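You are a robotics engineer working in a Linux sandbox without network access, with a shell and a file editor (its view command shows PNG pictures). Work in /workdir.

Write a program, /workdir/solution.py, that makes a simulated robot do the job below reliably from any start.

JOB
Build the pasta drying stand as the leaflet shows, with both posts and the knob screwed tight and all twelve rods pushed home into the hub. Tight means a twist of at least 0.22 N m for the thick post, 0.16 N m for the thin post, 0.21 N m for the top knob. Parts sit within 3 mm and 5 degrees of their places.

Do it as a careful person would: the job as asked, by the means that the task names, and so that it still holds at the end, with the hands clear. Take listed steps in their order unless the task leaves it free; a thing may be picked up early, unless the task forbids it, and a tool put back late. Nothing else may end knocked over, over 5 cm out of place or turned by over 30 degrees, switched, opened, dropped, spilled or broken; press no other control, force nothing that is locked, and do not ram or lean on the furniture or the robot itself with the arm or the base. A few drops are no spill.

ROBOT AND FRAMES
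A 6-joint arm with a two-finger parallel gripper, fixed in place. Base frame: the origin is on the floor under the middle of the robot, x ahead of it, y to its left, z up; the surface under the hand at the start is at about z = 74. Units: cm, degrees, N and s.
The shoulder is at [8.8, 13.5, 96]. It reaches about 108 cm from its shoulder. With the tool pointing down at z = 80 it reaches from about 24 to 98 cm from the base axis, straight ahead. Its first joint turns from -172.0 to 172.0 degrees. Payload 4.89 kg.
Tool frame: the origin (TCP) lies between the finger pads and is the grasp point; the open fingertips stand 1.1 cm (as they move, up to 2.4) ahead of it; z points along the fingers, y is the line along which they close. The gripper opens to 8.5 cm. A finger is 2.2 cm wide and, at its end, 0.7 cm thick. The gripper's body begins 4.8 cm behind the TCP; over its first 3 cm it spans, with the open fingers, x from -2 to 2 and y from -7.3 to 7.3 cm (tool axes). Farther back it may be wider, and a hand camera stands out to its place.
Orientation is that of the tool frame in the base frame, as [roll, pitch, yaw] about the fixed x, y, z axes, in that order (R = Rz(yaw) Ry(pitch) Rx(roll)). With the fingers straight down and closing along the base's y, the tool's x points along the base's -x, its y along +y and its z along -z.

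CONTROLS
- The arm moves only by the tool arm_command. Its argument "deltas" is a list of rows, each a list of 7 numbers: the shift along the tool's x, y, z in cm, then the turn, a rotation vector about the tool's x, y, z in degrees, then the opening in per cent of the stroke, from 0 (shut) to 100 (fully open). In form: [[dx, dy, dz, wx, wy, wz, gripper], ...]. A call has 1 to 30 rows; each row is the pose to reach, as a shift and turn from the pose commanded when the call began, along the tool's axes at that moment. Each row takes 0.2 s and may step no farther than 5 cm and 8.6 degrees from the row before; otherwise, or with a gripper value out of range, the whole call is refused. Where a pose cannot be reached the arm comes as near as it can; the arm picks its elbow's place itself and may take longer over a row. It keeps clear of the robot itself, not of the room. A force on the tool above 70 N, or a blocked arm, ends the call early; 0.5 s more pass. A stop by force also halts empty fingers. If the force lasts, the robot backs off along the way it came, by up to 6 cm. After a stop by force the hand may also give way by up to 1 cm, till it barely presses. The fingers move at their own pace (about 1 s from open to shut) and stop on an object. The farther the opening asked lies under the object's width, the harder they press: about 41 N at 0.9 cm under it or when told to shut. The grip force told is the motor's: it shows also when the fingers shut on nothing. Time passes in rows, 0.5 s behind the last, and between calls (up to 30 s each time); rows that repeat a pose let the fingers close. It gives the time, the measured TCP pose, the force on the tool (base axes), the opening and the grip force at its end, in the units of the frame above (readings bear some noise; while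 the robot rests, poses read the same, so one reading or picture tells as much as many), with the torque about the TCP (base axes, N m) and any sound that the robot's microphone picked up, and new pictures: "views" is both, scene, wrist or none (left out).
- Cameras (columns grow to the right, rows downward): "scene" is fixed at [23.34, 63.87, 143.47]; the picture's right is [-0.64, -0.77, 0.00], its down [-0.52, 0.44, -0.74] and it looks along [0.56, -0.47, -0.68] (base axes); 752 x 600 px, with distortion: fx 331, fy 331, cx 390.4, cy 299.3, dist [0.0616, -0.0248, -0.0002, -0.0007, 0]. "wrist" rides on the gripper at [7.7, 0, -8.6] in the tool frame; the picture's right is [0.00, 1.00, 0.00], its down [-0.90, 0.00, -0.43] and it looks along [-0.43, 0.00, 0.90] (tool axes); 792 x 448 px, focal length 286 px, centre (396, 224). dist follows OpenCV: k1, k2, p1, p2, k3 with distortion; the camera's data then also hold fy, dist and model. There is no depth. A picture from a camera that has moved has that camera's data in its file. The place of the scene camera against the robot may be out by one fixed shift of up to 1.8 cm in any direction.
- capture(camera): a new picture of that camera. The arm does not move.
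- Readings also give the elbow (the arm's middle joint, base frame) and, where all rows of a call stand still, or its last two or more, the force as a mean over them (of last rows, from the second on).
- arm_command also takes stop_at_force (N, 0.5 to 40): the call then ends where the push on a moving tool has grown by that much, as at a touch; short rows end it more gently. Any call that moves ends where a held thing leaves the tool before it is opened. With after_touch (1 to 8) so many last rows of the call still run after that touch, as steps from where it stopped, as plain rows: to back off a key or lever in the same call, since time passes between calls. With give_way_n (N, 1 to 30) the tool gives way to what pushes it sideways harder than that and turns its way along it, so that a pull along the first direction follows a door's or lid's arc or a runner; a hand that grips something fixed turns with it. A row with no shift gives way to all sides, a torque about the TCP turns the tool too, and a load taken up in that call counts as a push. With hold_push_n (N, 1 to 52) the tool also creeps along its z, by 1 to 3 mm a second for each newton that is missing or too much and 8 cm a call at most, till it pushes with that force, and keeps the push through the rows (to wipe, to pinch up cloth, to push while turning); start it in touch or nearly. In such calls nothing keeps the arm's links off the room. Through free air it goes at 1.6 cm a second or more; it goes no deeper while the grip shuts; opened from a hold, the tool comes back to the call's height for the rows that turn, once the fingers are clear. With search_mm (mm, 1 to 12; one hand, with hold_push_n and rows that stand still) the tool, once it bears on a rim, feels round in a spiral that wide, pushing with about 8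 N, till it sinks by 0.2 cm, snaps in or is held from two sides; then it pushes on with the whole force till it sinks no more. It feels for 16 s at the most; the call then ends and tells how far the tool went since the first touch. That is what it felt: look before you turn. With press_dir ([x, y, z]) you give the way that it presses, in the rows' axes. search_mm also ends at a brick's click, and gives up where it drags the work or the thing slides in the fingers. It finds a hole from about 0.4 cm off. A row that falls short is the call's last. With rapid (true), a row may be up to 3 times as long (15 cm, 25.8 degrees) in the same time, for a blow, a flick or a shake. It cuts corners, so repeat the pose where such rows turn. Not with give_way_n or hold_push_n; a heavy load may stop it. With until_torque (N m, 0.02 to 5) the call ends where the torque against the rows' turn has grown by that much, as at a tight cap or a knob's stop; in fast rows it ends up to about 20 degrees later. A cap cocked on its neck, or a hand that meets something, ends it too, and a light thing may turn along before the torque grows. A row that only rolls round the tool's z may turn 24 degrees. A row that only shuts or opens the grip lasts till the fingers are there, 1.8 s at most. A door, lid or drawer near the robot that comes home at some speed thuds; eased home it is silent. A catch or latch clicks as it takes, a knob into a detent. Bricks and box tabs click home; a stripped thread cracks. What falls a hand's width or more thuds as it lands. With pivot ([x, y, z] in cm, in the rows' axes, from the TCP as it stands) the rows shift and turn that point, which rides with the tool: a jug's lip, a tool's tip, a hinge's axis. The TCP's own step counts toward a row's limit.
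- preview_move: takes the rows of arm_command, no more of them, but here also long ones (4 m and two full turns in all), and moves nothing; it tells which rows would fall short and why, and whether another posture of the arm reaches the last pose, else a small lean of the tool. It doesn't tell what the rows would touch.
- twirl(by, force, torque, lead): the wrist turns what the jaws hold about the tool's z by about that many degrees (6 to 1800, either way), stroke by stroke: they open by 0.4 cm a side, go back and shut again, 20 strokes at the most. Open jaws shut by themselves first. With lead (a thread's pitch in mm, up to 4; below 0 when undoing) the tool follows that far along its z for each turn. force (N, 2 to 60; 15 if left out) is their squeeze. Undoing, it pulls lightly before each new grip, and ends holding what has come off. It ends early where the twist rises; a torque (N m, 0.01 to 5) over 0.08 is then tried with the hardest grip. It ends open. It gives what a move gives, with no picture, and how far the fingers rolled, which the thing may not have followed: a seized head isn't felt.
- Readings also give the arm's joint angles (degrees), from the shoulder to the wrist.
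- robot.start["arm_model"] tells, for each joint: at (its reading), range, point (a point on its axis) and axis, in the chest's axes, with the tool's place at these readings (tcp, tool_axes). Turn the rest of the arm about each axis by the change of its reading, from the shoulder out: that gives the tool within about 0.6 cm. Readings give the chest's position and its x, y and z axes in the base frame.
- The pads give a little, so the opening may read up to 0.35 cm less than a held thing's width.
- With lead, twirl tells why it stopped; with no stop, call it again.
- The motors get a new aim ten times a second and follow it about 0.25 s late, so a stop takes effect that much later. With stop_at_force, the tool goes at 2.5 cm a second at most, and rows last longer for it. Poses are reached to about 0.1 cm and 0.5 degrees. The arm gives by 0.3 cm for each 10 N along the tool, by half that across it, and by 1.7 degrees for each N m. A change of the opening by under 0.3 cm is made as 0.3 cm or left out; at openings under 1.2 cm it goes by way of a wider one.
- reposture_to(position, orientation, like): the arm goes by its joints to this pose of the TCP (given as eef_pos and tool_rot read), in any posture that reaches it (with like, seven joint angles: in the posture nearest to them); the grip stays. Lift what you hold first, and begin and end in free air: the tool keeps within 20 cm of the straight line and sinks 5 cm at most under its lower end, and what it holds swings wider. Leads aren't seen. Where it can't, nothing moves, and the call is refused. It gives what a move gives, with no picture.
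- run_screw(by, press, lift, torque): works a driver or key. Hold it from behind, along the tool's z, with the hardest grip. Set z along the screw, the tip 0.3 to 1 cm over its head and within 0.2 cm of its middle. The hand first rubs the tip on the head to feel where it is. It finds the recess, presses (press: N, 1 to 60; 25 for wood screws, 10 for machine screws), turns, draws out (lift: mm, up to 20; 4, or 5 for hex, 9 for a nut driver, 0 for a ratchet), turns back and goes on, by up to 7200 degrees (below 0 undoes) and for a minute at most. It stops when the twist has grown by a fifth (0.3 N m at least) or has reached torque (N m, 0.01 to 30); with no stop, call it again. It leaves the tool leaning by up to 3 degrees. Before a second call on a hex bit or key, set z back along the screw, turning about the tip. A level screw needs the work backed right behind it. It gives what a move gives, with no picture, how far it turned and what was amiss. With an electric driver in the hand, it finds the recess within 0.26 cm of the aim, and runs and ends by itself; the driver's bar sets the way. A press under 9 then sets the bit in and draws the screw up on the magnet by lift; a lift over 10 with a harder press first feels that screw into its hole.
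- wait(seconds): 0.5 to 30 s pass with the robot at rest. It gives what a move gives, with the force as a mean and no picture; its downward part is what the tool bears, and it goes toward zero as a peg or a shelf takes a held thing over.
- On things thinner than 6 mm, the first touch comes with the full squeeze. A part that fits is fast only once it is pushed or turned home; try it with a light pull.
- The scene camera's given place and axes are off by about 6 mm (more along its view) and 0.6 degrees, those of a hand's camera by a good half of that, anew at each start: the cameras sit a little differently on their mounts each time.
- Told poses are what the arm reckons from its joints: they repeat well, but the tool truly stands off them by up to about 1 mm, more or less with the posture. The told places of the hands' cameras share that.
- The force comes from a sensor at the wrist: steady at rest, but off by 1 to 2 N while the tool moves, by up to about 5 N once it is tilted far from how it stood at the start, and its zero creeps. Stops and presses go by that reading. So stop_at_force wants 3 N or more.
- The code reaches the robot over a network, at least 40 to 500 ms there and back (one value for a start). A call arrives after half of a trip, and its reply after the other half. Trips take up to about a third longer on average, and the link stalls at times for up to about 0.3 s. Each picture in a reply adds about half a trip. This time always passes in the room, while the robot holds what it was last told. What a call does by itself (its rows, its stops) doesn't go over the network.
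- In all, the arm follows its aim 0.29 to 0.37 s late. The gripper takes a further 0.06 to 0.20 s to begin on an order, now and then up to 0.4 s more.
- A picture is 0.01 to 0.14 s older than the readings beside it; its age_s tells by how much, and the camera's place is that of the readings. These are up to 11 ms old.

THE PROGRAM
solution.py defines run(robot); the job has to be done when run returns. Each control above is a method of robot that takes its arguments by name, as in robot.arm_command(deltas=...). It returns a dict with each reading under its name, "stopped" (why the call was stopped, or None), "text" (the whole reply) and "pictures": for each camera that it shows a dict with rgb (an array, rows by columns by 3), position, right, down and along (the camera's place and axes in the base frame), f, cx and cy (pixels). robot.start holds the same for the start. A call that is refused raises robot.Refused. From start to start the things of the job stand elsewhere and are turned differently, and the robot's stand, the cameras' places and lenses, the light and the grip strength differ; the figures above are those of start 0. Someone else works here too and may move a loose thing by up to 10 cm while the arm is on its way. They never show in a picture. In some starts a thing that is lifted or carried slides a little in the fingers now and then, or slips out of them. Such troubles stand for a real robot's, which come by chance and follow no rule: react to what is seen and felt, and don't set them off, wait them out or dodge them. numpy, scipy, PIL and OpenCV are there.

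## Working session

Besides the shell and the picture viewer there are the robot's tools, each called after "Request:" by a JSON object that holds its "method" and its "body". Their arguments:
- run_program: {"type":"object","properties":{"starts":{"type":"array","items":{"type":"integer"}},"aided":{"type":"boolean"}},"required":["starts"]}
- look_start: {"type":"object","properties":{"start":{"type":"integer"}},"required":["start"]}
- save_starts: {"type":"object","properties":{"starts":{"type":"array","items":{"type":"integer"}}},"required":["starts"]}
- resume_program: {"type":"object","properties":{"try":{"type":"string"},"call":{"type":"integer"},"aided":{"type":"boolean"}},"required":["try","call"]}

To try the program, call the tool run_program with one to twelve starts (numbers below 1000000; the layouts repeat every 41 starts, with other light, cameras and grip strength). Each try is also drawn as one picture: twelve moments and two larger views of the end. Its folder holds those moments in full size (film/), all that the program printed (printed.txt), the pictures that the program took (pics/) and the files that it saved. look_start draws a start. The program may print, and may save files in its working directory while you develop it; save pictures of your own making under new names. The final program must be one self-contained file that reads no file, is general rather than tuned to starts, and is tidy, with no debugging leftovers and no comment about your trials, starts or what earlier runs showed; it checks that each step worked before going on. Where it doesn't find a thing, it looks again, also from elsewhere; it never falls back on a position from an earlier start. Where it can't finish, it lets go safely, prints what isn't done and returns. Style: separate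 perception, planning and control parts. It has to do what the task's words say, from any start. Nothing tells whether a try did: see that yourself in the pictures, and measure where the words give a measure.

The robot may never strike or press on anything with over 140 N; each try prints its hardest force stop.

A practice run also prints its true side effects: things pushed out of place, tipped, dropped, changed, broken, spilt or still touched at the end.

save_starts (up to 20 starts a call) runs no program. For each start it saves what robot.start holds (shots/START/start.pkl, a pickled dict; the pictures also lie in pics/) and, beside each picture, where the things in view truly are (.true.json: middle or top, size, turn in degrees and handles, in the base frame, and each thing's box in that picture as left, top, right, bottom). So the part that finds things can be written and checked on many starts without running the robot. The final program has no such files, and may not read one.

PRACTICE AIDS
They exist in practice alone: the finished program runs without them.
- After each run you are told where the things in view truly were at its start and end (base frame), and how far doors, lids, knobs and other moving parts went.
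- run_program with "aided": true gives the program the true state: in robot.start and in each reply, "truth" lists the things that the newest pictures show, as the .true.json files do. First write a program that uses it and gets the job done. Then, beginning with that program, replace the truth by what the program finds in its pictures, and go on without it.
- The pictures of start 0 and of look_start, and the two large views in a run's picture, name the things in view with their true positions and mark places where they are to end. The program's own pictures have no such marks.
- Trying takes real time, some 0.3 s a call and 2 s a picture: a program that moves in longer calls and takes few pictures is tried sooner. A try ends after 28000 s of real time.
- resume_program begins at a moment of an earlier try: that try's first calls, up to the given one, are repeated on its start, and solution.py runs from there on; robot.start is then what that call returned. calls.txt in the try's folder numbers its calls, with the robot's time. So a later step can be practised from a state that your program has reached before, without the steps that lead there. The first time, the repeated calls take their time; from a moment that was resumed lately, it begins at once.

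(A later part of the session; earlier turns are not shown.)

```bash
cd /workdir && sed -n 331,700p src/50_job.py
```

```text
        self.take(thing, place)
        self.arm.travel([self.arm.aim.shifted(LIFT)], 1.5)

    def holds(self):
        return -0.45 < self.arm.width - self.load.grasp.width < 0.4 and self.arm.width > 0.2

    def check_grip(self):
        if not self.holds():
            raise Mishap(f"the {self.load.now.part.name} is not in the hand")

    def check_load(self, view):
        """Measures how the held part has slid in the fingers. Gives how far since the last look."""
        load, last = self.load, self.load.now
        self.check_grip()
        if held_agreement(view, last) > load.agreement - 0.15:
            return 0.0
        seems = refit_held(view, load.seemed)
        if seems is None:
            raise Mishap(f"the {last.part.name} cannot be made out in the hand")
        load.now = Thing(seems.part, load.taken.base + seems.base - load.seemed.base,
                         unit(load.taken.axis + seems.axis - load.seemed.axis))
        return load.now.apart(last)

    def bringing(self, target):
        """The tool pose, turned as little as may be, that has the held part at a target."""
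        held, turns = self.load.now, self.arm.aim.R
        R = swing(turns @ held.axis, target.axis) @ turns
        return Pose(target.base - R @ held.base, R)

    def hover(self, target, lead):
        """Brings the held part to a step before a target. Gives the tool pose at the target."""
        load = self.load
        self.check_grip()
        placing = plan_placing(load.grasp, load.now, target, lead, self.scene.solids())
        if placing is None:
            raise Mishap(f"the {target.part.name} cannot reach its place as it is held")
        self.go(placing[1].shifted(lead))
        return placing[1]

    def present(self):
        """Brings the held part just before its place in the stand and gives the picture from there."""
        part, located = self.load.now.part, False
        for _ in range(ATTEMPTS):
            self.hover(self.target(part), lead_of(self.target(part)))
            view = self.arm.look()
            if self.check_load(view) > 0.6:
                continue
            if located or self.stand_in_place(self.past_load(view)):
                return view
            self.locate_stand()
            located = True
        raise Mishap(f"the {part.name} keeps sliding in the fingers")

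    def release(self, back=LET_GO):
        arm = self.arm
        arm.grip(self.load.grasp.opening)
        self.load = None
        arm.travel([backed_off(arm.aim, back)], 2)

    def set_down(self, pose, place):
        """Lowers the held part from above a tool pose till it touches, and leaves it at a place."""
        self.arm.feel([(pose.shifted(Z * 1.0), 0.4), (pose.shifted(-Z * 0.5), 0.15)], 4)
        self.check_grip()
        self.scene.loose.append(place)
        self.release(STANDOFF)

    def put_back(self):
        """Sets the held part down where it was taken from."""
        grasp, held = self.load.grasp, self.load.now
        R = swing(grasp.pose.R @ held.axis, grasp.thing.axis) @ grasp.pose.R
        pose = Pose(grasp.thing.base - R @ held.base, R)
        self.go(pose.shifted(LIFT))
        self.set_down(pose, grasp.thing)

    def shift(self, thing, limit=np.inf):
        """Moves a thing to a roomy place, if that is easy enough. Tells whether it did."""
        scene, part = self.scene, thing.part
        spots = roomy_spots(scene.area()[::7], scene.table, scene.solids(thing))
        place = plan_shift(thing, scene.mounted(part), spots, scene.solids(thing), scene.solids_for(part), limit)
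        if place:
            self.pick(thing, place)
            self.set_down(self.hover(place, LIFT), place)
        return bool(place)

    def make_handy(self, part):
        """Moves a part, or one that is in its way, if it would be hard to mount from where it lies."""
        scene, target = self.scene, self.scene.mounted(part)
        thing = (scene.all(part) or [self.seek(part)])[0]
        direct = plan_transfer(thing, target, lead_of(target), scene.solids_for(part))
        if direct:
            if direct.cost > (36 if thing.lying else 15):
                self.shift(thing, direct.cost - 5)
        elif not self.shift(thing):
            others = [other for other in scene.loose if other.part not in (part, ROD)]
            others = [other for other in others if norm(other.centre - thing.centre) < 15]
            if not any(map(self.shift, sorted(others, key=lambda other: norm(other.centre - thing.centre)))):
                raise Stuck(f"the {part.name} is out of reach")
            self.make_handy(part)

    # ---- the stack ----------------------------------------------------------

    def mount(self, part):
        """Sets a part on the stand, screws it tight if it has a thread, and checks how it sits."""
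        scene = self.scene
        if part not in scene.built:
            self.put_on(part)
        if part.twist and part not in scene.tight:
            self.screw(part)
        seen = self.inspect(scene.mounted(part))
        if seen is None:
            scene.take_off(part)
            raise Mishap(f"the {part.name} is not on the stand")
        if seen.base[2] > level(part) + 0.35:
            scene.tight.discard(part)
            raise Mishap(f"the {part.name} sits too high")

    def put_on(self, part):
        """Takes a part and lowers it over the stud on top of the stand."""
        arm, scene = self.arm, self.scene
        self.make_handy(part)
        self.pick(scene.all(part)[0])
        self.present()
        seated, stud = self.bringing(scene.mounted(part)), stud_end(part) - level(part)

        def height():
            self.check_grip()
            return arm.pose.p[2] - seated.p[2]

        arm.travel([seated.shifted(Z * (stud + HOVER - 0.5))], 1)
        arm.feel([(seated.shifted(Z * (stud - 0.5)), 0.2)], 4)
        if height() > stud - 0.4:
            arm.search(-Z, 6)
        for _ in range(4 if height() < stud - 0.4 else 0):
            down = Pose(flat(arm.aim.p) + Z * (seated.p[2] + part.thread), seated.R)
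            legs = [(down.shifted(Z * 0.5), 0.4)] * int(height() > part.thread + 0.7)
            arm.feel(legs + [(down.shifted(-Z * 0.7), 0.15)], 4)
            if height() < part.thread + 0.35:
                scene.built.append(part)
                self.release()
                return
        arm.travel([arm.aim.shifted(Z * (stud + HOVER - height()))], 1)
        raise Mishap(f"the {part.name} did not go over the stud")

    def screw(self, part):
        """Runs a threaded part down stroke by stroke and tightens it."""
        arm, scene, width = self.arm, self.scene, 2 * part.radius
        place = scene.mounted(part).at(part.length + {THICK: 0.2, THIN: 2.1, KNOB: -0.6}[part])
        lowest = place[2] - 0.6
        start = Pose(place, rolled(place, -Z, np.array(-160.0)))
        before = way_out(start, width + 1.4, scene.solids())
        if before is None:
            raise Stuck(f"the {part.name} cannot be reached from above")
        self.go(before, width + 1.4)
        arm.feel([(start, 0.5)], 5)
        for _ in range(14):
            unloaded = arm.force
            arm.grip(width - 0.35)
            if arm.squeeze < 3 or arm.width > width + 0.5:
                scene.take_off(part)
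                raise Mishap(f"the {part.name} is not on its stud")
            arm.give_way(unloaded)
            place = arm.aim.p
            resists = arm.spin(160 - arm.roll, 0.6 * part.twist)
            if not resists:
                arm.give_way(unloaded)
                place = flat(arm.aim.p) + Z * max(arm.aim.p[2], lowest)
            arm.grip(width + 1.0)
            if resists:
                arm.roll_to(-70, place)
                if self.tighten(part):
                    scene.tight.add(part)
                    self.draw_back()
                    return
            arm.roll_to(-160, place)
        raise Stuck(f"the {part.name} does not get tight")

    def tighten(self, part):
        """Turns on with a harder and harder grip, whose slip limits the twist. Tells whether it is tight."""
        arm, width = self.arm, 2 * part.radius
        unloaded, zero = arm.force, arm.twist
        for squeeze in (0.6, 0.85, 1.3, 1.3):
            arm.grip(width - squeeze)
            twists = []
            for _ in range(4):
                arm.give_way(unloaded)
                twists.append(arm.wrench(6) - zero)
            twist = sorted(twists)[-2]
            if not 0.3 < twist / part.twist < 1.35:
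                break
        arm.grip(width + 1.4)
        return twist > 1.1 * part.twist

    # ---- the rods -----------------------------------------------------------

    def fill(self, count):
        """Sets rods in till so many are home."""
        while len(self.scene.filled) < count:
            self.pick(self.choose_rod())
            self.insert_rod()

    def choose_rod(self):
        """Gives the rod nearest the stand, for the hole next in the row that leaves the others most room."""
        scene = self.scene
        rods = sorted(scene.all(ROD) or [self.seek(ROD)], key=lambda rod: norm(rod.centre - scene.foot))
        holes = {(hole + side) % RODS for hole in scene.filled for side in (1, -1)} - scene.filled or range(RODS)

        def crowding(hole):
            return sum(np.exp(-norm(flat(scene.rod_in(hole).at(ROD.length) - rod.centre)) / 5) for rod in rods)

        for rod, self.hole in product(rods, sorted(holes, key=crowding)):
            if self.plan(rod):
                return rod
        raise Stuck("no rod can be brought to the next hole")

    def line_up(self):
        """Brings the held rod before its hole. Gives the tool pose at which it will be home."""
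        for _ in range(3):
            view, target = self.present(), self.target(ROD)
            left = np.cross(Z, target.axis)
            aside = hole_offset(view, target.at(HOLE_DEPTH), target.axis)
            if aside is None:
                return self.bringing(target)
            if abs(aside) < 0.4:
                tip = fit_held(view, self.load.now, IN_PINCH)[0].base - self.load.now.base
                return self.bringing(target).shifted(left * (aside - left @ view.tool.R @ tip))
            self.scene.phase += np.degrees(aside / HUB.radius)
        raise Mishap("the hole is not where it should be")

    def insert_rod(self):
        arm, home, out = self.arm, self.line_up(), self.target(ROD).axis
        for sideways, up in ROD_NUDGES:
            line = home.shifted(np.cross(Z, out) * sideways + Z * up)
            arm.travel([line.shifted(out * (HOLE_DEPTH + 0.3))], 1)
            unloaded = arm.force
            arm.ease(-out, 1.4, 0.05, 6)
            if self.push_home(home, out, unloaded):
                self.scene.filled.add(self.hole)
                self.release()
                return
            back = arm.aim.R @ self.load.now.axis * (HOLE_DEPTH + 0.6 - (arm.pose.p - home.p) @ out)
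            arm.feel([(arm.aim.shifted(back), 0.15)], 10)
        arm.travel([home.shifted(out * (HOLE_DEPTH + HOVER))], 1)
        raise Mishap("the rod did not go into its hole")

    def push_home(self, home, out, unloaded):
        """Pushes on a held rod whose end is in its hole. Tells whether it bears on the bottom."""
        arm = self.arm

        def short():
            self.check_grip()
            return (arm.pose.p - home.p) @ out

        for _ in range(3):
            if not -1.2 < short() < HOLE_DEPTH - 0.5:
                break
            arm.ease(-out, max(short(), 0) + 0.4, 0.06, 4)
            if short() < 0.5 and arm.bear(-out, unloaded, 3) and short() < 0.35:
                return True
        return False

    def check_rods(self):
        """Looks at the rods from above, pushes home any that stands out and replaces any that has gone."""
        scene = self.scene
        for _ in range(4):
            self.fill(RODS)
            views, proud = self.look_closely(scene.mounted(HUB).centre, 30, 3), {}
            for hole in range(RODS):
                place = scene.rod_in(hole)
                rod, support = fit_mounted(views, place, solids_of(scene.stand()[:len(STACK)]))
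                if support < 0.45:
                    scene.filled.remove(hole)
                elif (rod.at(ROD.length) - place.at(ROD.length)) @ place.axis > 0.18:
                    proud[hole] = rod
            if len(scene.filled) == RODS and not proud:
                return
            for self.hole, rod in proud.items():
                self.press_in(rod)
        raise Stuck("a rod does not stay home")

    def press_in(self, rod):
        """Grips a rod that stands out of its hole and pushes it home."""
        scene, place = self.scene, self.target(ROD)
        scene.filled.remove(self.hole)
        scene.loose.append(rod)
        try:
            self.take(rod)
            self.push_home(self.bringing(place), place.axis, self.arm.force)
        finally:
            scene.loose = [thing for thing in scene.loose if thing.apart(rod) > 3]
            scene.filled.add(self.hole)
            self.let_go()

    # ---- the whole ----------------------------------------------------------

    def persist(self, step, *arguments):
        """Runs a step, and again after a mishap."""
        for attempt in range(ATTEMPTS):
            try:
                if attempt:
                    self.recover()
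                return step(*arguments)
            except Mishap as mishap:
                print(f"Trying again: {mishap}.")
        raise Stuck("a step failed again and again")

    def let_go(self):
        """Opens the fingers, unless they are open, and draws them back."""
        arm, load, self.load = self.arm, self.load, None
        if load or arm.opening < arm.width - 0.1:
            arm.grip(max(arm.width + 1.4, load.grasp.opening if load else 0))
        self.draw_back()

    def recover(self):
        """Frees the hand: puts back what it holds, or finds the part that it has lost."""
        scene, load, where = self.scene, self.load, self.arm.pose.p
        if load and self.holds():
            self.put_back()
            return
        self.let_go()
        if load:
            part = load.now.part
            if norm(where - self.target(part).centre) > 14 or not self.inspect(self.target(part)):
                self.seek(part, where)
            elif part is ROD:
                scene.filled.add(self.hole)
            else:
                scene.built.append(part)

    def build(self):
        self.survey()
        self.persist(self.mount, DISH)
        for part in STACK[2:]:
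            self.persist(self.make_handy, part)
        for part in STACK[2:]:
            self.persist(self.mount, part)
        self.persist(self.measure_holes)
        for count in range(1, RODS + 1):
            self.persist(self.fill, count)
        self.persist(self.check_rods)

    def withdraw(self):
        """Lets go of whatever is held, on the table if it can, and clears the work."""
        arm = self.arm
        try:
            if self.load and self.holds():
                self.put_back()
            self.let_go()
            self.go(overview(azimuth(arm.aim.p - BASE_AXIS), 48), STROKE)
        except (Mishap, arm.robot.Refused) as trouble:
            print(f"The hand could not be cleared: {trouble}.")


def run(robot):
    builder = Builder(robot)
    try:
        builder.build()
    except (Stuck, Mishap, robot.Refused) as trouble:
        print(f"Not finished, as {trouble}: {', '.join(builder.scene.missing())}.")
    builder.withdraw()
```

Request:
{"method": "run_program", "body": {"starts": [11,13,15,16,17,19,22,30,33,37,39,28]}}

```text
start 11: the program ran to its end; ended at 690 s after 322 calls; force stops 0; side effects: ps rod is still touched; picture: runs/033_start11/film.png
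truly, at the start (base frame, cm): marble foot middle [53.6, -43.2, 76.2], turned -115.0 degrees; flour dish middle [100.4, -34.7, 75.2], turned 68.0 degrees; rod hub middle [34.1, -78.0, 75.8], turned -90.0 degrees; brass collar middle [67.0, -24.3, 74.5], turned -57.0 degrees; drying rod middle [86.6, -3.8, 76.1], turned -27.0 degrees; drying rod middle [85.1, -6.7, 76.1], turned -27.0 degrees; drying rod middle [83.7, -9.5, 76.1], turned -27.0 degrees; drying rod middle [82.2, -12.4, 76.1], turned -27.0 degrees; drying rod middle [80.8, -15.3, 76.1], turned -27.0 degrees; drying rod middle [79.3, -18.1, 76.1], turned -27.0 degrees; drying rod middle [33.6, -49.8, 76.1], turned -56.0 degrees; drying rod middle [31.0, -51.6, 76.1], turned -56.0 degrees; drying rod middle [28.3, -53.4, 76.1], turned -56.0 degrees; drying rod middle [25.7, -55.2, 76.1], turned -56.0 degrees; drying rod middle [23.0, -57.0, 76.1], turned -56.0 degrees; drying rod middle [20.4, -58.8, 76.1], turned -56.0 degrees
truly, at the end (base frame, cm): marble foot middle [53.6, -43.2, 76.2], turned -116.0 degrees; flour dish middle [53.6, -43.2, 77.4], turned 43.0 degrees; rod hub middle [53.6, -43.3, 95.9], turned -72.0 degrees; brass collar middle [53.5, -43.2, 98.2], turned -73.0 degrees; drying rod middle [86.6, -3.8, 76.1], turned -27.0 degrees; drying rod middle [85.1, -6.7, 76.1], turned -27.0 degrees; drying rod middle [83.7, -9.5, 76.1], turned -27.0 degrees; drying rod middle [82.2, -12.4, 76.1], turned -27.0 degrees; drying rod middle [80.8, -15.3, 76.1], turned -27.0 degrees; drying rod middle [79.3, -18.1, 76.1], turned -27.0 degrees; drying rod middle [63.6, -52.4, 95.1], turned 137.0 degrees; drying rod middle [31.0, -51.6, 76.1], turned -56.0 degrees; drying rod middle [28.3,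 -53.4, 76.1], turned -56.0 degrees; drying rod middle [25.7, -55.2, 76.1], turned -56.0 degrees; drying rod middle [23.0, -57.0, 76.1], turned -56.0 degrees; drying rod middle [20.4, -58.8, 76.1], turned -56.0 degrees
Trying again: a move was stopped: stopped in row 6: the held thing left the tool; the commanded pose is now the measured one.
Trying again: a move was stopped: stopped in row 3: the held thing left the tool; the commanded pose is now the measured one.
 in persist
    return step(*arguments)
  File "solution.py", line 1767, in fill
    self.insert_rod()
    ~~~~~~~~~~~~~~~^^
  File "solution.py", line 1956, in w
    try: r=f(self,*a,**k)
           ~^^^^^^^^^^^^^
  File "solution.py", line 1798, in insert_rod
    arm, home, out = self.arm, self.line_up(), self.target(ROD).axis
                               ~~~~~~~~~~~~^^
  File "solution.py", line 1792, in line_up
    tip = fit_held(view, self.load.now, IN_PINCH)[0].base - self.load.now.base
          ~~~~~~~~~~~~~~~~~~~~~~~~~~~~~~~~~~~~~~~^^^
TypeError: 'Thing' object is not subscriptable

start 13: the program ran to its end; ended at 714 s after 309 calls; force stops 0; side effects: ps rod is still touched; picture: runs/033_start13/film.png
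truly, at the start (base frame, cm): marble foot middle [55.6, -23.2, 76.2], turned 151.0 degrees; flour dish middle [81.2, -38.9, 75.2], turned 43.0 degrees; rod hub middle [23.8, -74.6, 75.8], turned -35.0 degrees; brass collar middle [53.4, -43.9, 74.5], turned -156.0 degrees; drying rod middle [86.8, -4.3, 76.1], turned -69.0 degrees; drying rod middle [83.8, -5.4, 76.1], turned -69.0 degrees; drying rod middle [80.8, -6.6, 76.1], turned -69.0 degrees; drying rod middle [77.8, -7.7, 76.1], turned -69.0 degrees; drying rod middle [74.8, -8.8, 76.1], turned -69.0 degrees; drying rod middle [71.8, -10.0, 76.1], turned -69.0 degrees; drying rod middle [42.0, -48.6, 76.1], turned -38.0 degrees; drying rod middle [40.1, -51.1, 76.1], turned -38.0 degrees; drying rod middle [38.1, -53.6, 76.1], turned -38.0 degrees; drying rod middle [36.1, -56.1, 76.1], turned -38.0 degrees; drying rod middle [34.1, -58.6, 76.1], turned -38.0 degrees; drying rod middle [32.1, -61.1, 76.1], turned -38.0 degrees
truly, at the end (base frame, cm): marble foot middle [55.6, -23.2, 76.2], turned 151.0 degrees; flour dish middle [55.6, -23.2, 77.4], turned 27.0 degrees; rod hub middle [55.5, -23.2, 95.9], turned -1.0 degrees; brass collar middle [55.5, -23.2, 98.2], turned -145.0 degrees; drying rod middle [86.9, -4.3, 76.1], turned -69.0 degrees; drying rod middle [83.9, -5.4, 76.1], turned -69.0 degrees; drying rod middle [80.9, -6.5, 76.1], turned -69.0 degrees; drying rod middle [77.9, -7.7, 76.1], turned -69.0 degrees; drying rod middle [74.9, -8.8, 76.1], turned -69.0 degrees; drying rod middle [43.8, -16.2, 95.3], turned -31.0 degrees; drying rod middle [42.0, -48.6, 76.1], turned -38.0 degrees; drying rod middle [40.1, -51.1, 76.1], turned -38.0 degrees; drying rod middle [38.1, -53.6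, 76.1], turned -38.0 degrees; drying rod middle [36.1, -56.1, 76.1], turned -38.0 degrees; drying rod middle [34.1, -58.6, 76.1], turned -38.0 degrees; drying rod middle [32.1, -61.1, 76.1], turned -38.0 degrees
Trying again: the flour dish is not between the fingers.
 in persist
    return step(*arguments)
  File "solution.py", line 1767, in fill
    self.insert_rod()
    ~~~~~~~~~~~~~~~^^
  File "solution.py", line 1956, in w
    try: r=f(self,*a,**k)
           ~^^^^^^^^^^^^^
  File "solution.py", line 1798, in insert_rod
    arm, home, out = self.arm, self.line_up(), self.target(ROD).axis
                               ~~~~~~~~~~~~^^
  File "solution.py", line 1792, in line_up
    tip = fit_held(view, self.load.now, IN_PINCH)[0].base - self.load.now.base
          ~~~~~~~~~~~~~~~~~~~~~~~~~~~~~~~~~~~~~~~^^^
TypeError: 'Thing' object is not subscriptable

start 15: the program ran to its end; ended at 622 s after 263 calls; force stops 0; side effects: ps rod is still touched; picture: runs/033_start15/film.png
truly, at the start (base frame, cm): marble foot middle [53.0, -8.6, 76.2], turned 58.0 degrees; flour dish middle [80.7, -12.1, 75.2], turned -122.0 degrees; rod hub middle [41.9, -65.3, 75.8], turned -35.0 degrees; brass collar middle [45.1, -25.6, 74.5], turned 133.0 degrees; drying rod middle [75.8, 19.4, 76.1], turned -40.0 degrees; drying rod middle [73.8, 16.9, 76.1], turned -40.0 degrees; drying rod middle [71.7, 14.5, 76.1], turned -40.0 degrees; drying rod middle [69.7, 12.0, 76.1], turned -40.0 degrees; drying rod middle [67.6, 9.6, 76.1], turned -40.0 degrees; drying rod middle [65.6, 7.1, 76.1], turned -40.0 degrees; drying rod middle [31.7, -26.0, 76.1], turned -46.0 degrees; drying rod middle [29.4, -28.3, 76.1], turned -46.0 degrees; drying rod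 middle [27.1, -30.5, 76.1], turned -46.0 degrees; drying rod middle [24.8, -32.7, 76.1], turned -46.0 degrees; drying rod middle [22.5, -35.0, 76.1], turned -46.0 degrees; drying rod middle [20.2, -37.2, 76.1], turned -46.0 degrees
truly, at the end (base frame, cm): marble foot middle [53.0, -8.6, 76.2], turned 57.0 degrees; flour dish middle [53.0, -8.6, 77.4], turned -135.0 degrees; rod hub middle [53.0, -8.7, 95.9], turned 3.0 degrees; brass collar middle [52.9, -8.7, 98.2], turned 150.0 degrees; drying rod middle [75.8, 19.4, 76.1], turned -40.0 degrees; drying rod middle [73.8, 16.9, 76.1], turned -40.0 degrees; drying rod middle [71.7, 14.5, 76.1], turned -40.0 degrees; drying rod middle [69.7, 12.0, 76.1], turned -40.0 degrees; drying rod middle [67.6, 9.6, 76.1], turned -40.0 degrees; drying rod middle [60.1, -20.3, 95.2], turned -58.0 degrees; drying rod middle [31.7, -26.0, 76.1], turned -46.0 degrees; drying rod middle [29.4, -28.3, 76.1], turned -46.0 degrees; drying rod middle [27.1, -30.5, 76.1], turned -46.0 degrees; drying rod middle [24.8, -32.7, 76.1], turned -46.0 degrees; drying rod middle [22.5, -35.0, 76.1], turned -46.0 degrees; drying rod middle [20.2, -37.2, 76.1], turned -46.0 degrees
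 in persist
    return step(*arguments)
  File "solution.py", line 1767, in fill
    self.insert_rod()
    ~~~~~~~~~~~~~~~^^
  File "solution.py", line 1956, in w
    try: r=f(self,*a,**k)
           ~^^^^^^^^^^^^^
  File "solution.py", line 1798, in insert_rod
    arm, home, out = self.arm, self.line_up(), self.target(ROD).axis
                               ~~~~~~~~~~~~^^
  File "solution.py", line 1792, in line_up
    tip = fit_held(view, self.load.now, IN_PINCH)[0].base - self.load.now.base
          ~~~~~~~~~~~~~~~~~~~~~~~~~~~~~~~~~~~~~~~^^^
TypeError: 'Thing' object is not subscriptable

start 16: the program ran to its end; ended at 616 s after 302 calls; force stops 0; side effects: ps rod is still touched; picture: runs/033_start16/film.png
truly, at the start (base frame, cm): marble foot middle [68.3, -34.0, 76.2], turned 45.0 degrees; flour dish middle [101.3, -10.7, 75.2], turned -140.0 degrees; rod hub middle [48.6, -71.2, 75.8], turned -120.0 degrees; brass collar middle [71.9, -19.3, 74.5], turned 160.0 degrees; drying rod middle [87.7, 10.3, 76.1], turned -50.0 degrees; drying rod middle [85.3, 8.3, 76.1], turned -50.0 degrees; drying rod middle [82.8, 6.2, 76.1], turned -50.0 degrees; drying rod middle [80.4, 4.1, 76.1], turned -50.0 degrees; drying rod middle [78.0, 2.1, 76.1], turned -50.0 degrees; drying rod middle [75.5, 0.0, 76.1], turned -50.0 degrees; drying rod middle [43.9, -40.7, 76.1], turned -60.0 degrees; drying rod middle [41.2, -42.3, 76.1], turned -60.0 degrees; drying rod middle [38.4, -43.9, 76.1], turned -60.0 degrees; drying rod middle [35.6, -45.6, 76.1], turned -60.0 degrees; drying rod middle [32.9, -47.2, 76.1], turned -60.0 degrees; drying rod middle [30.1, -48.8, 76.1], turned -60.0 degrees
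truly, at the end (base frame, cm): marble foot middle [68.3, -34.0, 76.2], turned 45.0 degrees; flour dish middle [68.3, -34.1, 77.4], turned -165.0 degrees; rod hub middle [68.3, -34.1, 95.9], turned -100.0 degrees; drying rod middle [87.7, 10.3, 76.1], turned -50.0 degrees; drying rod middle [85.3, 8.3, 76.1], turned -50.0 degrees; drying rod middle [82.8, 6.2, 76.1], turned -50.0 degrees; drying rod middle [80.4, 4.1, 76.1], turned -50.0 degrees; drying rod middle [78.0, 2.1, 76.1], turned -50.0 degrees; drying rod middle [75.5, 0.0, 76.1], turned -50.0 degrees; drying rod middle [76.0, -40.6, 95.1], turned -40.0 degrees; drying rod middle [81.6, -36.6, 95.0], turned 169.0 degrees; drying rod middle [38.4, -43.9, 76.1], turned -60.0 degrees; drying rod middle [30.1, -48.8, 76.1], turned -60.0 degrees; thick post middle [68.3, -34.0, 82.0], turned -176.0 degrees; thin post middle [68.3, -34.0, 93.0], turned -83.0 degrees; top knob middle [68.3, -34.0, 100.4], turned 27.0 degrees
Trying again: a move was stopped: stopped in row 3: the held thing left the tool; the commanded pose is now the measured one.
 in persist
    return step(*arguments)
  File "solution.py", line 1767, in fill
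    self.insert_rod()
    ~~~~~~~~~~~~~~~^^
  File "solution.py", line 1956, in w
    try: r=f(self,*a,**k)
           ~^^^^^^^^^^^^^
  File "solution.py", line 1798, in insert_rod
    arm, home, out = self.arm, self.line_up(), self.target(ROD).axis
                               ~~~~~~~~~~~~^^
  File "solution.py", line 1792, in line_up
    tip = fit_held(view, self.load.now, IN_PINCH)[0].base - self.load.now.base
          ~~~~~~~~~~~~~~~~~~~~~~~~~~~~~~~~~~~~~~~^^^
TypeError: 'Thing' object is not subscriptable

start 17: the program ran to its end; ended at 629 s after 303 calls; force stops 0; side effects: ps rod is still touched; picture: runs/033_start17/film.png
truly, at the start (base frame, cm): marble foot middle [64.7, -20.7, 76.2], turned -152.0 degrees; flour dish middle [84.9, -6.7, 75.2], turned -141.0 degrees; rod hub middle [55.0, -53.3, 75.8], turned 135.0 degrees; brass collar middle [68.6, -0.1, 74.5], turned -39.0 degrees; drying rod middle [78.7, 23.7, 76.1], turned -38.0 degrees; drying rod middle [76.7, 21.2, 76.1], turned -38.0 degrees; drying rod middle [74.7, 18.7, 76.1], turned -38.0 degrees; drying rod middle [72.8, 16.2, 76.1], turned -38.0 degrees; drying rod middle [70.8, 13.7, 76.1], turned -38.0 degrees; drying rod middle [68.8, 11.1, 76.1], turned -38.0 degrees; drying rod middle [32.1, -25.1, 76.1], turned -19.0 degrees; drying rod middle [31.1, -28.1, 76.1], turned -19.0 degrees; drying rod middle [30.1, -31.1, 76.1], turned -19.0 degrees; drying rod middle [29.0, -34.2, 76.1], turned -19.0 degrees; drying rod middle [28.0, -37.2, 76.1], turned -19.0 degrees; drying rod middle [27.0, -40.2, 76.1], turned -19.0 degrees
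truly, at the end (base frame, cm): marble foot middle [64.7, -20.6, 76.2], turned -152.0 degrees; flour dish middle [64.7, -20.6, 77.4], turned -161.0 degrees; rod hub middle [64.7, -20.7, 95.9], turned 161.0 degrees; brass collar middle [64.7, -20.7, 98.2], turned -60.0 degrees; drying rod middle [78.7, 23.7, 76.1], turned -38.0 degrees; drying rod middle [76.7, 21.2, 76.1], turned -38.0 degrees; drying rod middle [74.7, 18.7, 76.1], turned -38.0 degrees; drying rod middle [72.8, 16.2, 76.1], turned -38.0 degrees; drying rod middle [70.8, 13.7, 76.1], turned -38.0 degrees; drying rod middle [73.7, -31.0, 95.2], turned 131.0 degrees; drying rod middle [32.1, -25.1, 76.1], turned -19.0 degrees; drying rod middle [31.1, -28.1, 76.1], turned -19.0 degrees; drying rod middle [30.1, -31.1, 76.1], turned -19.0 degrees; drying rod middle [29.0, -34.2, 76.1], turned -19.0 degrees; drying rod middle [28.0, -37.2, 76.1], turned -19.0 degrees; drying rod middle [27.0, -40.2, 76.1], turned -19.0 degrees
Trying again: a move was stopped: stopped in row 3: the held thing left the tool; the commanded pose is now the measured one.
 in persist
    return step(*arguments)
  File "solution.py", line 1767, in fill
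    self.insert_rod()
    ~~~~~~~~~~~~~~~^^
  File "solution.py", line 1956, in w
    try: r=f(self,*a,**k)
           ~^^^^^^^^^^^^^
  File "solution.py", line 1798, in insert_rod
    arm, home, out = self.arm, self.line_up(), self.target(ROD).axis
                               ~~~~~~~~~~~~^^
  File "solution.py", line 1792, in line_up
    tip = fit_held(view, self.load.now, IN_PINCH)[0].base - self.load.now.base
          ~~~~~~~~~~~~~~~~~~~~~~~~~~~~~~~~~~~~~~~^^^
TypeError: 'Thing' object is not subscriptable

start 19: the program ran to its end; ended at 133 s after 54 calls; force stops 0; side effects: none; picture: runs/033_start19/film.png
truly, at the start (base frame, cm): marble foot middle [57.2, -25.8, 76.2], turned 47.0 degrees; flour dish middle [91.7, -18.6, 75.2], turned -124.0 degrees; rod hub middle [43.9, -70.0, 75.8], turned -113.0 degrees; brass collar middle [79.5, -43.9, 74.5], turned -91.0 degrees; drying rod middle [75.9, 4.6, 76.1], turned -27.0 degrees; drying rod middle [74.5, 1.8, 76.1], turned -27.0 degrees; drying rod middle [73.0, -1.1, 76.1], turned -27.0 degrees; drying rod middle [71.5, -3.9, 76.1], turned -27.0 degrees; drying rod middle [70.0, -6.8, 76.1], turned -27.0 degrees; drying rod middle [68.6, -9.6, 76.1], turned -27.0 degrees; drying rod middle [34.4, -41.9, 76.1], turned -32.0 degrees; drying rod middle [32.7, -44.6, 76.1], turned -32.0 degrees; drying rod middle [31.0, -47.3, 76.1], turned -32.0 degrees; drying rod middle [29.3, -50.1, 76.1], turned -32.0 degrees; drying rod middle [27.6, -52.8, 76.1], turned -32.0 degrees; drying rod middle [25.9, -55.5, 76.1], turned -32.0 degrees
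truly, at the end (base frame, cm): marble foot middle [57.2, -25.8, 76.2], turned 47.0 degrees; flour dish middle [91.7, -18.6, 75.2], turned -124.0 degrees; rod hub middle [43.9, -70.0, 75.8], turned -113.0 degrees; brass collar middle [79.5, -43.9, 74.5], turned -91.0 degrees; drying rod middle [75.9, 4.6, 76.1], turned -27.0 degrees; drying rod middle [74.5, 1.8, 76.1], turned -27.0 degrees; drying rod middle [73.0, -1.1, 76.1], turned -27.0 degrees; drying rod middle [71.5, -3.9, 76.1], turned -27.0 degrees; drying rod middle [70.0, -6.8, 76.1], turned -27.0 degrees; drying rod middle [68.6, -9.6, 76.1], turned -27.0 degrees; drying rod middle [34.4, -41.9, 76.1], turned -32.0 degrees; drying rod middle [32.7, -44.6, 76.1], turned -32.0 degrees; drying rod middle [31.0, -47.3, 76.1], turned -32.0 degrees; drying rod middle [29.3, -50.1, 76.1], turned -32.0 degrees; drying rod middle [27.6, -52.8, 76.1], turned -32.0 degrees; drying rod middle [25.9, -55.5, 76.1], turned -32.0 degrees
Not finished, as the brass collar was not found: flour dish not on, thick post not on, thin post not on, rod hub not on, brass collar not on, top knob not on, 12 rods not home.

start 22: the program ran to its end; ended at 742 s after 299 calls; force stops 0; side effects: ps rod is still touched; picture: runs/033_start22/film.png
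truly, at the start (base frame, cm): marble foot middle [72.7, -25.9, 76.2], turned 38.0 degrees; flour dish middle [99.6, -10.5, 75.2], turned -108.0 degrees; rod hub middle [47.6, -64.6, 75.8], turned 43.0 degrees; brass collar middle [88.5, -33.8, 74.5], turned -17.0 degrees; drying rod middle [86.5, 6.4, 76.1], turned -49.0 degrees; drying rod middle [84.1, 4.3, 76.1], turned -49.0 degrees; drying rod middle [81.7, 2.2, 76.1], turned -49.0 degrees; drying rod middle [79.2, 0.1, 76.1], turned -49.0 degrees; drying rod middle [76.8, -2.0, 76.1], turned -49.0 degrees; drying rod middle [74.4, -4.1, 76.1], turned -49.0 degrees; drying rod middle [43.6, -37.1, 76.1], turned -35.0 degrees; drying rod middle [41.7, -39.7, 76.1], turned -35.0 degrees; drying rod middle [39.9, -42.3, 76.1], turned -35.0 degrees; drying rod middle [38.0, -44.9, 76.1], turned -35.0 degrees; drying rod middle [36.2, -47.5, 76.1], turned -35.0 degrees; drying rod middle [34.3, -50.1, 76.1], turned -35.0 degrees
truly, at the end (base frame, cm): marble foot middle [72.7, -25.9, 76.2], turned 38.0 degrees; flour dish middle [72.7, -25.9, 77.4], turned -129.0 degrees; rod hub middle [72.6, -25.9, 95.9], turned 71.0 degrees; brass collar middle [72.7, -25.9, 98.2], turned -23.0 degrees; drying rod middle [86.5, 6.4, 76.1], turned -49.0 degrees; drying rod middle [84.1, 4.3, 76.1], turned -49.0 degrees; drying rod middle [81.7, 2.2, 76.1], turned -49.0 degrees; drying rod middle [79.2, 0.1, 76.1], turned -49.0 degrees; drying rod middle [76.8, -2.0, 76.1], turned -49.0 degrees; drying rod middle [81.3, -36.1, 95.3], turned 131.0 degrees; drying rod middle [43.6, -37.1, 76.1], turned -35.0 degrees; drying rod middle [41.7, -39.7, 76.1], turned -35.0 degrees; drying rod middle [39.9, -42.3, 76.1], turned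 -35.0 degrees; drying rod middle [38.0, -44.9, 76.1], turned -35.0 degrees; drying rod middle [36.2, -47.5, 76.1], turned -35.0 degrees; drying rod middle [34.3, -50.1, 76.1], turned -35.0 degrees
 in persist
    return step(*arguments)
  File "solution.py", line 1767, in fill
    self.insert_rod()
    ~~~~~~~~~~~~~~~^^
  File "solution.py", line 1956, in w
    try: r=f(self,*a,**k)
           ~^^^^^^^^^^^^^
  File "solution.py", line 1798, in insert_rod
    arm, home, out = self.arm, self.line_up(), self.target(ROD).axis
                               ~~~~~~~~~~~~^^
  File "solution.py", line 1792, in line_up
    tip = fit_held(view, self.load.now, IN_PINCH)[0].base - self.load.now.base
          ~~~~~~~~~~~~~~~~~~~~~~~~~~~~~~~~~~~~~~~^^^
TypeError: 'Thing' object is not subscriptable

start 30: the program ran to its end; ended at 133 s after 51 calls; force stops 0; side effects: none; picture: runs/033_start30/film.png
truly, at the start (base frame, cm): marble foot middle [69.5, -19.1, 76.2], turned 45.0 degrees; flour dish middle [110.2, -12.7, 75.2], turned 50.0 degrees; rod hub middle [68.4, -65.4, 75.8], turned 122.0 degrees; brass collar middle [101.6, -27.6, 74.5], turned -155.0 degrees; drying rod middle [97.0, 11.4, 76.1], turned -48.0 degrees; drying rod middle [94.6, 9.2, 76.1], turned -48.0 degrees; drying rod middle [92.2, 7.1, 76.1], turned -48.0 degrees; drying rod middle [89.9, 4.9, 76.1], turned -48.0 degrees; drying rod middle [87.5, 2.8, 76.1], turned -48.0 degrees; drying rod middle [85.1, 0.6, 76.1], turned -48.0 degrees; drying rod middle [46.6, -34.8, 76.1], turned -6.0 degrees; drying rod middle [46.3, -38.0, 76.1], turned -6.0 degrees; drying rod middle [45.9, -41.2, 76.1], turned -6.0 degrees; drying rod middle [45.6, -44.4, 76.1], turned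 -6.0 degrees; drying rod middle [45.3, -47.6, 76.1], turned -6.0 degrees; drying rod middle [45.0, -50.8, 76.1], turned -6.0 degrees
truly, at the end (base frame, cm): marble foot middle [69.5, -19.1, 76.2], turned 45.0 degrees; flour dish middle [117.4, -9.1, 75.2], turned 49.0 degrees; rod hub middle [68.4, -65.4, 75.8], turned 122.0 degrees; brass collar middle [101.6, -27.6, 74.5], turned -155.0 degrees; drying rod middle [97.0, 11.4, 76.1], turned -48.0 degrees; drying rod middle [94.6, 9.2, 76.1], turned -48.0 degrees; drying rod middle [92.2, 7.1, 76.1], turned -48.0 degrees; drying rod middle [89.9, 4.9, 76.1], turned -48.0 degrees; drying rod middle [87.5, 2.8, 76.1], turned -48.0 degrees; drying rod middle [85.1, 0.6, 76.1], turned -48.0 degrees; drying rod middle [46.6, -34.8, 76.1], turned -6.0 degrees; drying rod middle [46.3, -38.0, 76.1], turned -6.0 degrees; drying rod middle [45.9, -41.2, 76.1], turned -6.0 degrees; drying rod middle [45.6, -44.4, 76.1], turned -6.0 degrees; drying rod middle [45.3, -47.6, 76.1], turned -6.0 degrees; drying rod middle [45.0, -50.8, 76.1], turned -6.0 degrees
Trying again: the flour dish cannot reach its place as it is held.
Trying again: the flour dish is not between the fingers.
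Not finished, as the flour dish is out of reach: flour dish not on, thick post not on, thin post not on, rod hub not on, brass collar not on, top knob not on, 12 rods not home.

start 33: the program did not end by itself; ended at 52 s after 27 calls; force stops 0; side effects: none; picture: runs/033_start33/film.png
truly, at the start (base frame, cm): marble foot middle [71.8, -27.8, 76.2], turned -154.0 degrees; flour dish middle [99.1, -21.0, 75.2], turned -137.0 degrees; rod hub middle [50.0, -65.1, 75.8], turned -85.0 degrees; brass collar middle [76.3, -9.9, 74.5], turned 119.0 degrees; drying rod middle [95.4, 5.8, 76.1], turned -48.0 degrees; drying rod middle [93.0, 3.7, 76.1], turned -48.0 degrees; drying rod middle [90.6, 1.5, 76.1], turned -48.0 degrees; drying rod middle [88.2, -0.6, 76.1], turned -48.0 degrees; drying rod middle [85.8, -2.7, 76.1], turned -48.0 degrees; drying rod middle [83.4, -4.9, 76.1], turned -48.0 degrees; drying rod middle [46.6, -30.4, 76.1], turned -46.0 degrees; drying rod middle [44.4, -32.6, 76.1], turned -46.0 degrees; drying rod middle [42.1, -34.9, 76.1], turned -46.0 degrees; drying rod middle [39.8, -37.1, 76.1], turned -46.0 degrees; drying rod middle [37.5, -39.3, 76.1], turned -46.0 degrees; drying rod middle [35.2, -41.6, 76.1], turned -46.0 degrees
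truly, at the end (base frame, cm): marble foot middle [71.8, -27.8, 76.2], turned -154.0 degrees; flour dish middle [99.1, -21.0, 75.2], turned -137.0 degrees; rod hub middle [50.0, -65.1, 75.8], turned -85.0 degrees; brass collar middle [76.3, -9.9, 74.5], turned 119.0 degrees; drying rod middle [95.4, 5.8, 76.1], turned -48.0 degrees; drying rod middle [93.0, 3.7, 76.1], turned -48.0 degrees; drying rod middle [85.8, -2.7, 76.1], turned -48.0 degrees; drying rod middle [83.4, -4.9, 76.1], turned -48.0 degrees; drying rod middle [46.6, -30.4, 76.1], turned -46.0 degrees; drying rod middle [44.4, -32.6, 76.1], turned -46.0 degrees; drying rod middle [42.1, -34.9, 76.1], turned -46.0 degrees; drying rod middle [39.8, -37.1, 76.1], turned -46.0 degrees; drying rod middle [37.5, -39.3, 76.1], turned -46.0 degrees; drying rod middle [35.2, -41.6, 76.1], turned -46.0 degrees; thick post middle [53.8, -42.1, 75.8], turned 38.0 degrees; thin post middle [59.3, -46.1, 81.3], turned -143.0 degrees

start 37: the program ran to its end; ended at 698 s after 303 calls; force stops 0; side effects: ps rod is still touched; picture: runs/033_start37/film.png
truly, at the start (base frame, cm): marble foot middle [73.0, -15.3, 76.2], turned -59.0 degrees; flour dish middle [109.2, -15.5, 75.2], turned -138.0 degrees; rod hub middle [60.7, -70.8, 75.8], turned 91.0 degrees; brass collar middle [103.2, -28.5, 74.5], turned 4.0 degrees; drying rod middle [99.3, 11.3, 76.1], turned -45.0 degrees; drying rod middle [97.1, 9.1, 76.1], turned -45.0 degrees; drying rod middle [94.8, 6.8, 76.1], turned -45.0 degrees; drying rod middle [92.5, 4.5, 76.1], turned -45.0 degrees; drying rod middle [90.3, 2.3, 76.1], turned -45.0 degrees; drying rod middle [88.0, 0.0, 76.1], turned -45.0 degrees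; drying rod middle [44.8, -33.7, 76.1], turned -13.0 degrees; drying rod middle [44.1, -36.8, 76.1], turned -13.0 degrees; drying rod middle [43.3, -40.0, 76.1], turned -13.0 degrees; drying rod middle [42.6, -43.1, 76.1], turned -13.0 degrees; drying rod middle [41.9, -46.2, 76.1], turned -13.0 degrees; drying rod middle [41.1, -49.3, 76.1], turned -13.0 degrees
truly, at the end (base frame, cm): marble foot middle [72.9, -15.2, 76.2], turned -59.0 degrees; flour dish middle [72.9, -15.2, 77.4], turned -137.0 degrees; rod hub middle [73.0, -15.2, 95.9], turned 129.0 degrees; brass collar middle [73.0, -15.2, 98.2], turned -47.0 degrees; drying rod middle [99.3, 11.3, 76.1], turned -45.0 degrees; drying rod middle [97.1, 9.1, 76.1], turned -45.0 degrees; drying rod middle [94.8, 6.8, 76.1], turned -45.0 degrees; drying rod middle [92.5, 4.5, 76.1], turned -45.0 degrees; drying rod middle [90.3, 2.3, 76.1], turned -45.0 degrees; drying rod middle [81.5, -25.7, 95.3], turned 129.0 degrees; drying rod middle [44.8, -33.7, 76.1], turned -13.0 degrees; drying rod middle [44.1, -36.8, 76.1], turned -13.0 degrees; drying rod middle [43.3, -40.0, 76.1], turned -13.0 degrees; drying rod middle [42.6, -43.1, 76.1], turned -13.0 degrees; drying rod middle [41.9, -46.2, 76.1], turned -13.0 degrees; drying rod middle [41.1, -49.3, 76.1], turned -13.0 degrees
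 in persist
    return step(*arguments)
  File "solution.py", line 1767, in fill
    self.insert_rod()
    ~~~~~~~~~~~~~~~^^
  File "solution.py", line 1956, in w
    try: r=f(self,*a,**k)
           ~^^^^^^^^^^^^^
  File "solution.py", line 1798, in insert_rod
    arm, home, out = self.arm, self.line_up(), self.target(ROD).axis
                               ~~~~~~~~~~~~^^
  File "solution.py", line 1792, in line_up
    tip = fit_held(view, self.load.now, IN_PINCH)[0].base - self.load.now.base
          ~~~~~~~~~~~~~~~~~~~~~~~~~~~~~~~~~~~~~~~^^^
TypeError: 'Thing' object is not subscriptable

start 39: the program ran to its end; ended at 915 s after 395 calls; force stops 0; side effects: ps rod is still touched; picture: runs/033_start39/film.png
truly, at the start (base frame, cm): marble foot middle [67.2, -42.3, 76.2], turned 134.0 degrees; flour dish middle [88.0, -28.2, 75.2], turned -139.0 degrees; rod hub middle [45.2, -73.5, 75.8], turned -129.0 degrees; brass collar middle [79.1, -49.8, 74.5], turned 19.0 degrees; drying rod middle [82.7, -9.5, 76.1], turned -57.0 degrees; drying rod middle [80.0, -11.3, 76.1], turned -57.0 degrees; drying rod middle [77.3, -13.0, 76.1], turned -57.0 degrees; drying rod middle [74.6, -14.7, 76.1], turned -57.0 degrees; drying rod middle [71.9, -16.4, 76.1], turned -57.0 degrees; drying rod middle [69.2, -18.2, 76.1], turned -57.0 degrees; drying rod middle [43.9, -44.7, 76.1], turned -34.0 degrees; drying rod middle [42.0, -47.3, 76.1], turned -34.0 degrees; drying rod middle [40.2, -50.0, 76.1], turned -34.0 degrees; drying rod middle [38.4, -52.6, 76.1], turned -34.0 degrees; drying rod middle [36.6, -55.3, 76.1], turned -34.0 degrees; drying rod middle [34.8, -57.9, 76.1], turned -34.0 degrees
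truly, at the end (base frame, cm): marble foot middle [67.2, -42.3, 76.2], turned 134.0 degrees; flour dish middle [67.2, -42.3, 77.4], turned -154.0 degrees; rod hub middle [67.2, -42.4, 95.9], turned -105.0 degrees; brass collar middle [67.1, -42.4, 98.2], turned 16.0 degrees; drying rod middle [82.7, -9.5, 76.1], turned -57.0 degrees; drying rod middle [80.0, -11.3, 76.1], turned -57.0 degrees; drying rod middle [77.3, -13.0, 76.1], turned -57.0 degrees; drying rod middle [74.6, -14.7, 76.1], turned -57.0 degrees; drying rod middle [71.9, -16.4, 76.1], turned -57.0 degrees; drying rod middle [80.4, -45.8, 95.2], turned -15.0 degrees; drying rod middle [74.3, -49.5, 95.1], turned -45.0 degrees; drying rod middle [42.0, -47.3, 76.1], turned -34.0 degrees; drying rod middle [40.2, -50.0, 76.1], turned -34.0 degrees; drying rod middle [38.4, -52.6, 76.1], turned -34.0 degrees; drying rod middle [36.6, -55.2, 76.1], turned -34.0 degrees; drying rod middle [34.8, -57.9, 76.1], turned -34.0 degrees
Trying again: the thick post is not between the fingers.
Trying again: a move was stopped: stopped in row 8: the held thing left the tool; the commanded pose is now the measured one.
 in persist
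    return step(*arguments)
  File "solution.py", line 1767, in fill
    self.insert_rod()
    ~~~~~~~~~~~~~~~^^
  File "solution.py", line 1956, in w
    try: r=f(self,*a,**k)
           ~^^^^^^^^^^^^^
  File "solution.py", line 1798, in insert_rod
    arm, home, out = self.arm, self.line_up(), self.target(ROD).axis
                               ~~~~~~~~~~~~^^
  File "solution.py", line 1792, in line_up
    tip = fit_held(view, self.load.now, IN_PINCH)[0].base - self.load.now.base
          ~~~~~~~~~~~~~~~~~~~~~~~~~~~~~~~~~~~~~~~^^^
TypeError: 'Thing' object is not subscriptable

start 28: the program ran to its end; ended at 628 s after 280 calls; force stops 0; side effects: ps rod is still touched; picture: runs/033_start28/film.png
truly, at the start (base frame, cm): marble foot middle [73.1, -40.2, 76.2], turned -75.0 degrees; flour dish middle [98.0, -16.3, 75.2], turned -128.0 degrees; rod hub middle [50.8, -68.7, 75.8], turned 43.0 degrees; brass collar middle [109.8, -9.2, 74.5], turned 67.0 degrees; drying rod middle [83.7, -2.6, 76.1], turned -47.0 degrees; drying rod middle [81.4, -4.8, 76.1], turned -47.0 degrees; drying rod middle [79.1, -7.0, 76.1], turned -47.0 degrees; drying rod middle [76.8, -9.2, 76.1], turned -47.0 degrees; drying rod middle [74.4, -11.4, 76.1], turned -47.0 degrees; drying rod middle [72.1, -13.6, 76.1], turned -47.0 degrees; drying rod middle [49.2, -47.2, 76.1], turned -67.0 degrees; drying rod middle [46.3, -48.5, 76.1], turned -67.0 degrees; drying rod middle [43.3, -49.7, 76.1], turned -67.0 degrees; drying rod middle [40.3, -50.9, 76.1], turned -67.0 degrees; drying rod middle [37.4, -52.2, 76.1], turned -67.0 degrees; drying rod middle [34.4, -53.4, 76.1], turned -67.0 degrees
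truly, at the end (base frame, cm): marble foot middle [73.0, -40.2, 76.2], turned -74.0 degrees; flour dish middle [73.0, -40.2, 77.4], turned -150.0 degrees; rod hub middle [73.1, -40.2, 95.9], turned 55.0 degrees; brass collar middle [73.0, -40.1, 98.2], turned 28.0 degrees; drying rod middle [83.7, -2.6, 76.1], turned -47.0 degrees; drying rod middle [81.4, -4.8, 76.1], turned -47.0 degrees; drying rod middle [79.1, -7.0, 76.1], turned -47.0 degrees; drying rod middle [76.8, -9.2, 76.1], turned -47.0 degrees; drying rod middle [74.4, -11.4, 76.1], turned -47.0 degrees; drying rod middle [72.1, -13.6, 76.1], turned -47.0 degrees; drying rod middle [84.2, -48.2, 95.3], turned 145.0 degrees; drying rod middle [46.3, -48.5, 76.1], turned -67.0 degrees; drying rod middle [43.3, -49.7, 76.1], turned -67.0 degrees; drying rod middle [40.4, -50.9, 76.1], turned -67.0 degrees; drying rod middle [37.4, -52.2, 76.1], turned -67.0 degrees; drying rod middle [34.4, -53.4, 76.1], turned -67.0 degrees
 in persist
    return step(*arguments)
  File "solution.py", line 1767, in fill
    self.insert_rod()
    ~~~~~~~~~~~~~~~^^
  File "solution.py", line 1956, in w
    try: r=f(self,*a,**k)
           ~^^^^^^^^^^^^^
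  File "solution.py", line 1798, in insert_rod
    arm, home, out = self.arm, self.line_up(), self.target(ROD).axis
                               ~~~~~~~~~~~~^^
  File "solution.py", line 1792, in line_up
    tip = fit_held(view, self.load.now, IN_PINCH)[0].base - self.load.now.base
          ~~~~~~~~~~~~~~~~~~~~~~~~~~~~~~~~~~~~~~~^^^
TypeError: 'Thing' object is not subscriptable
```

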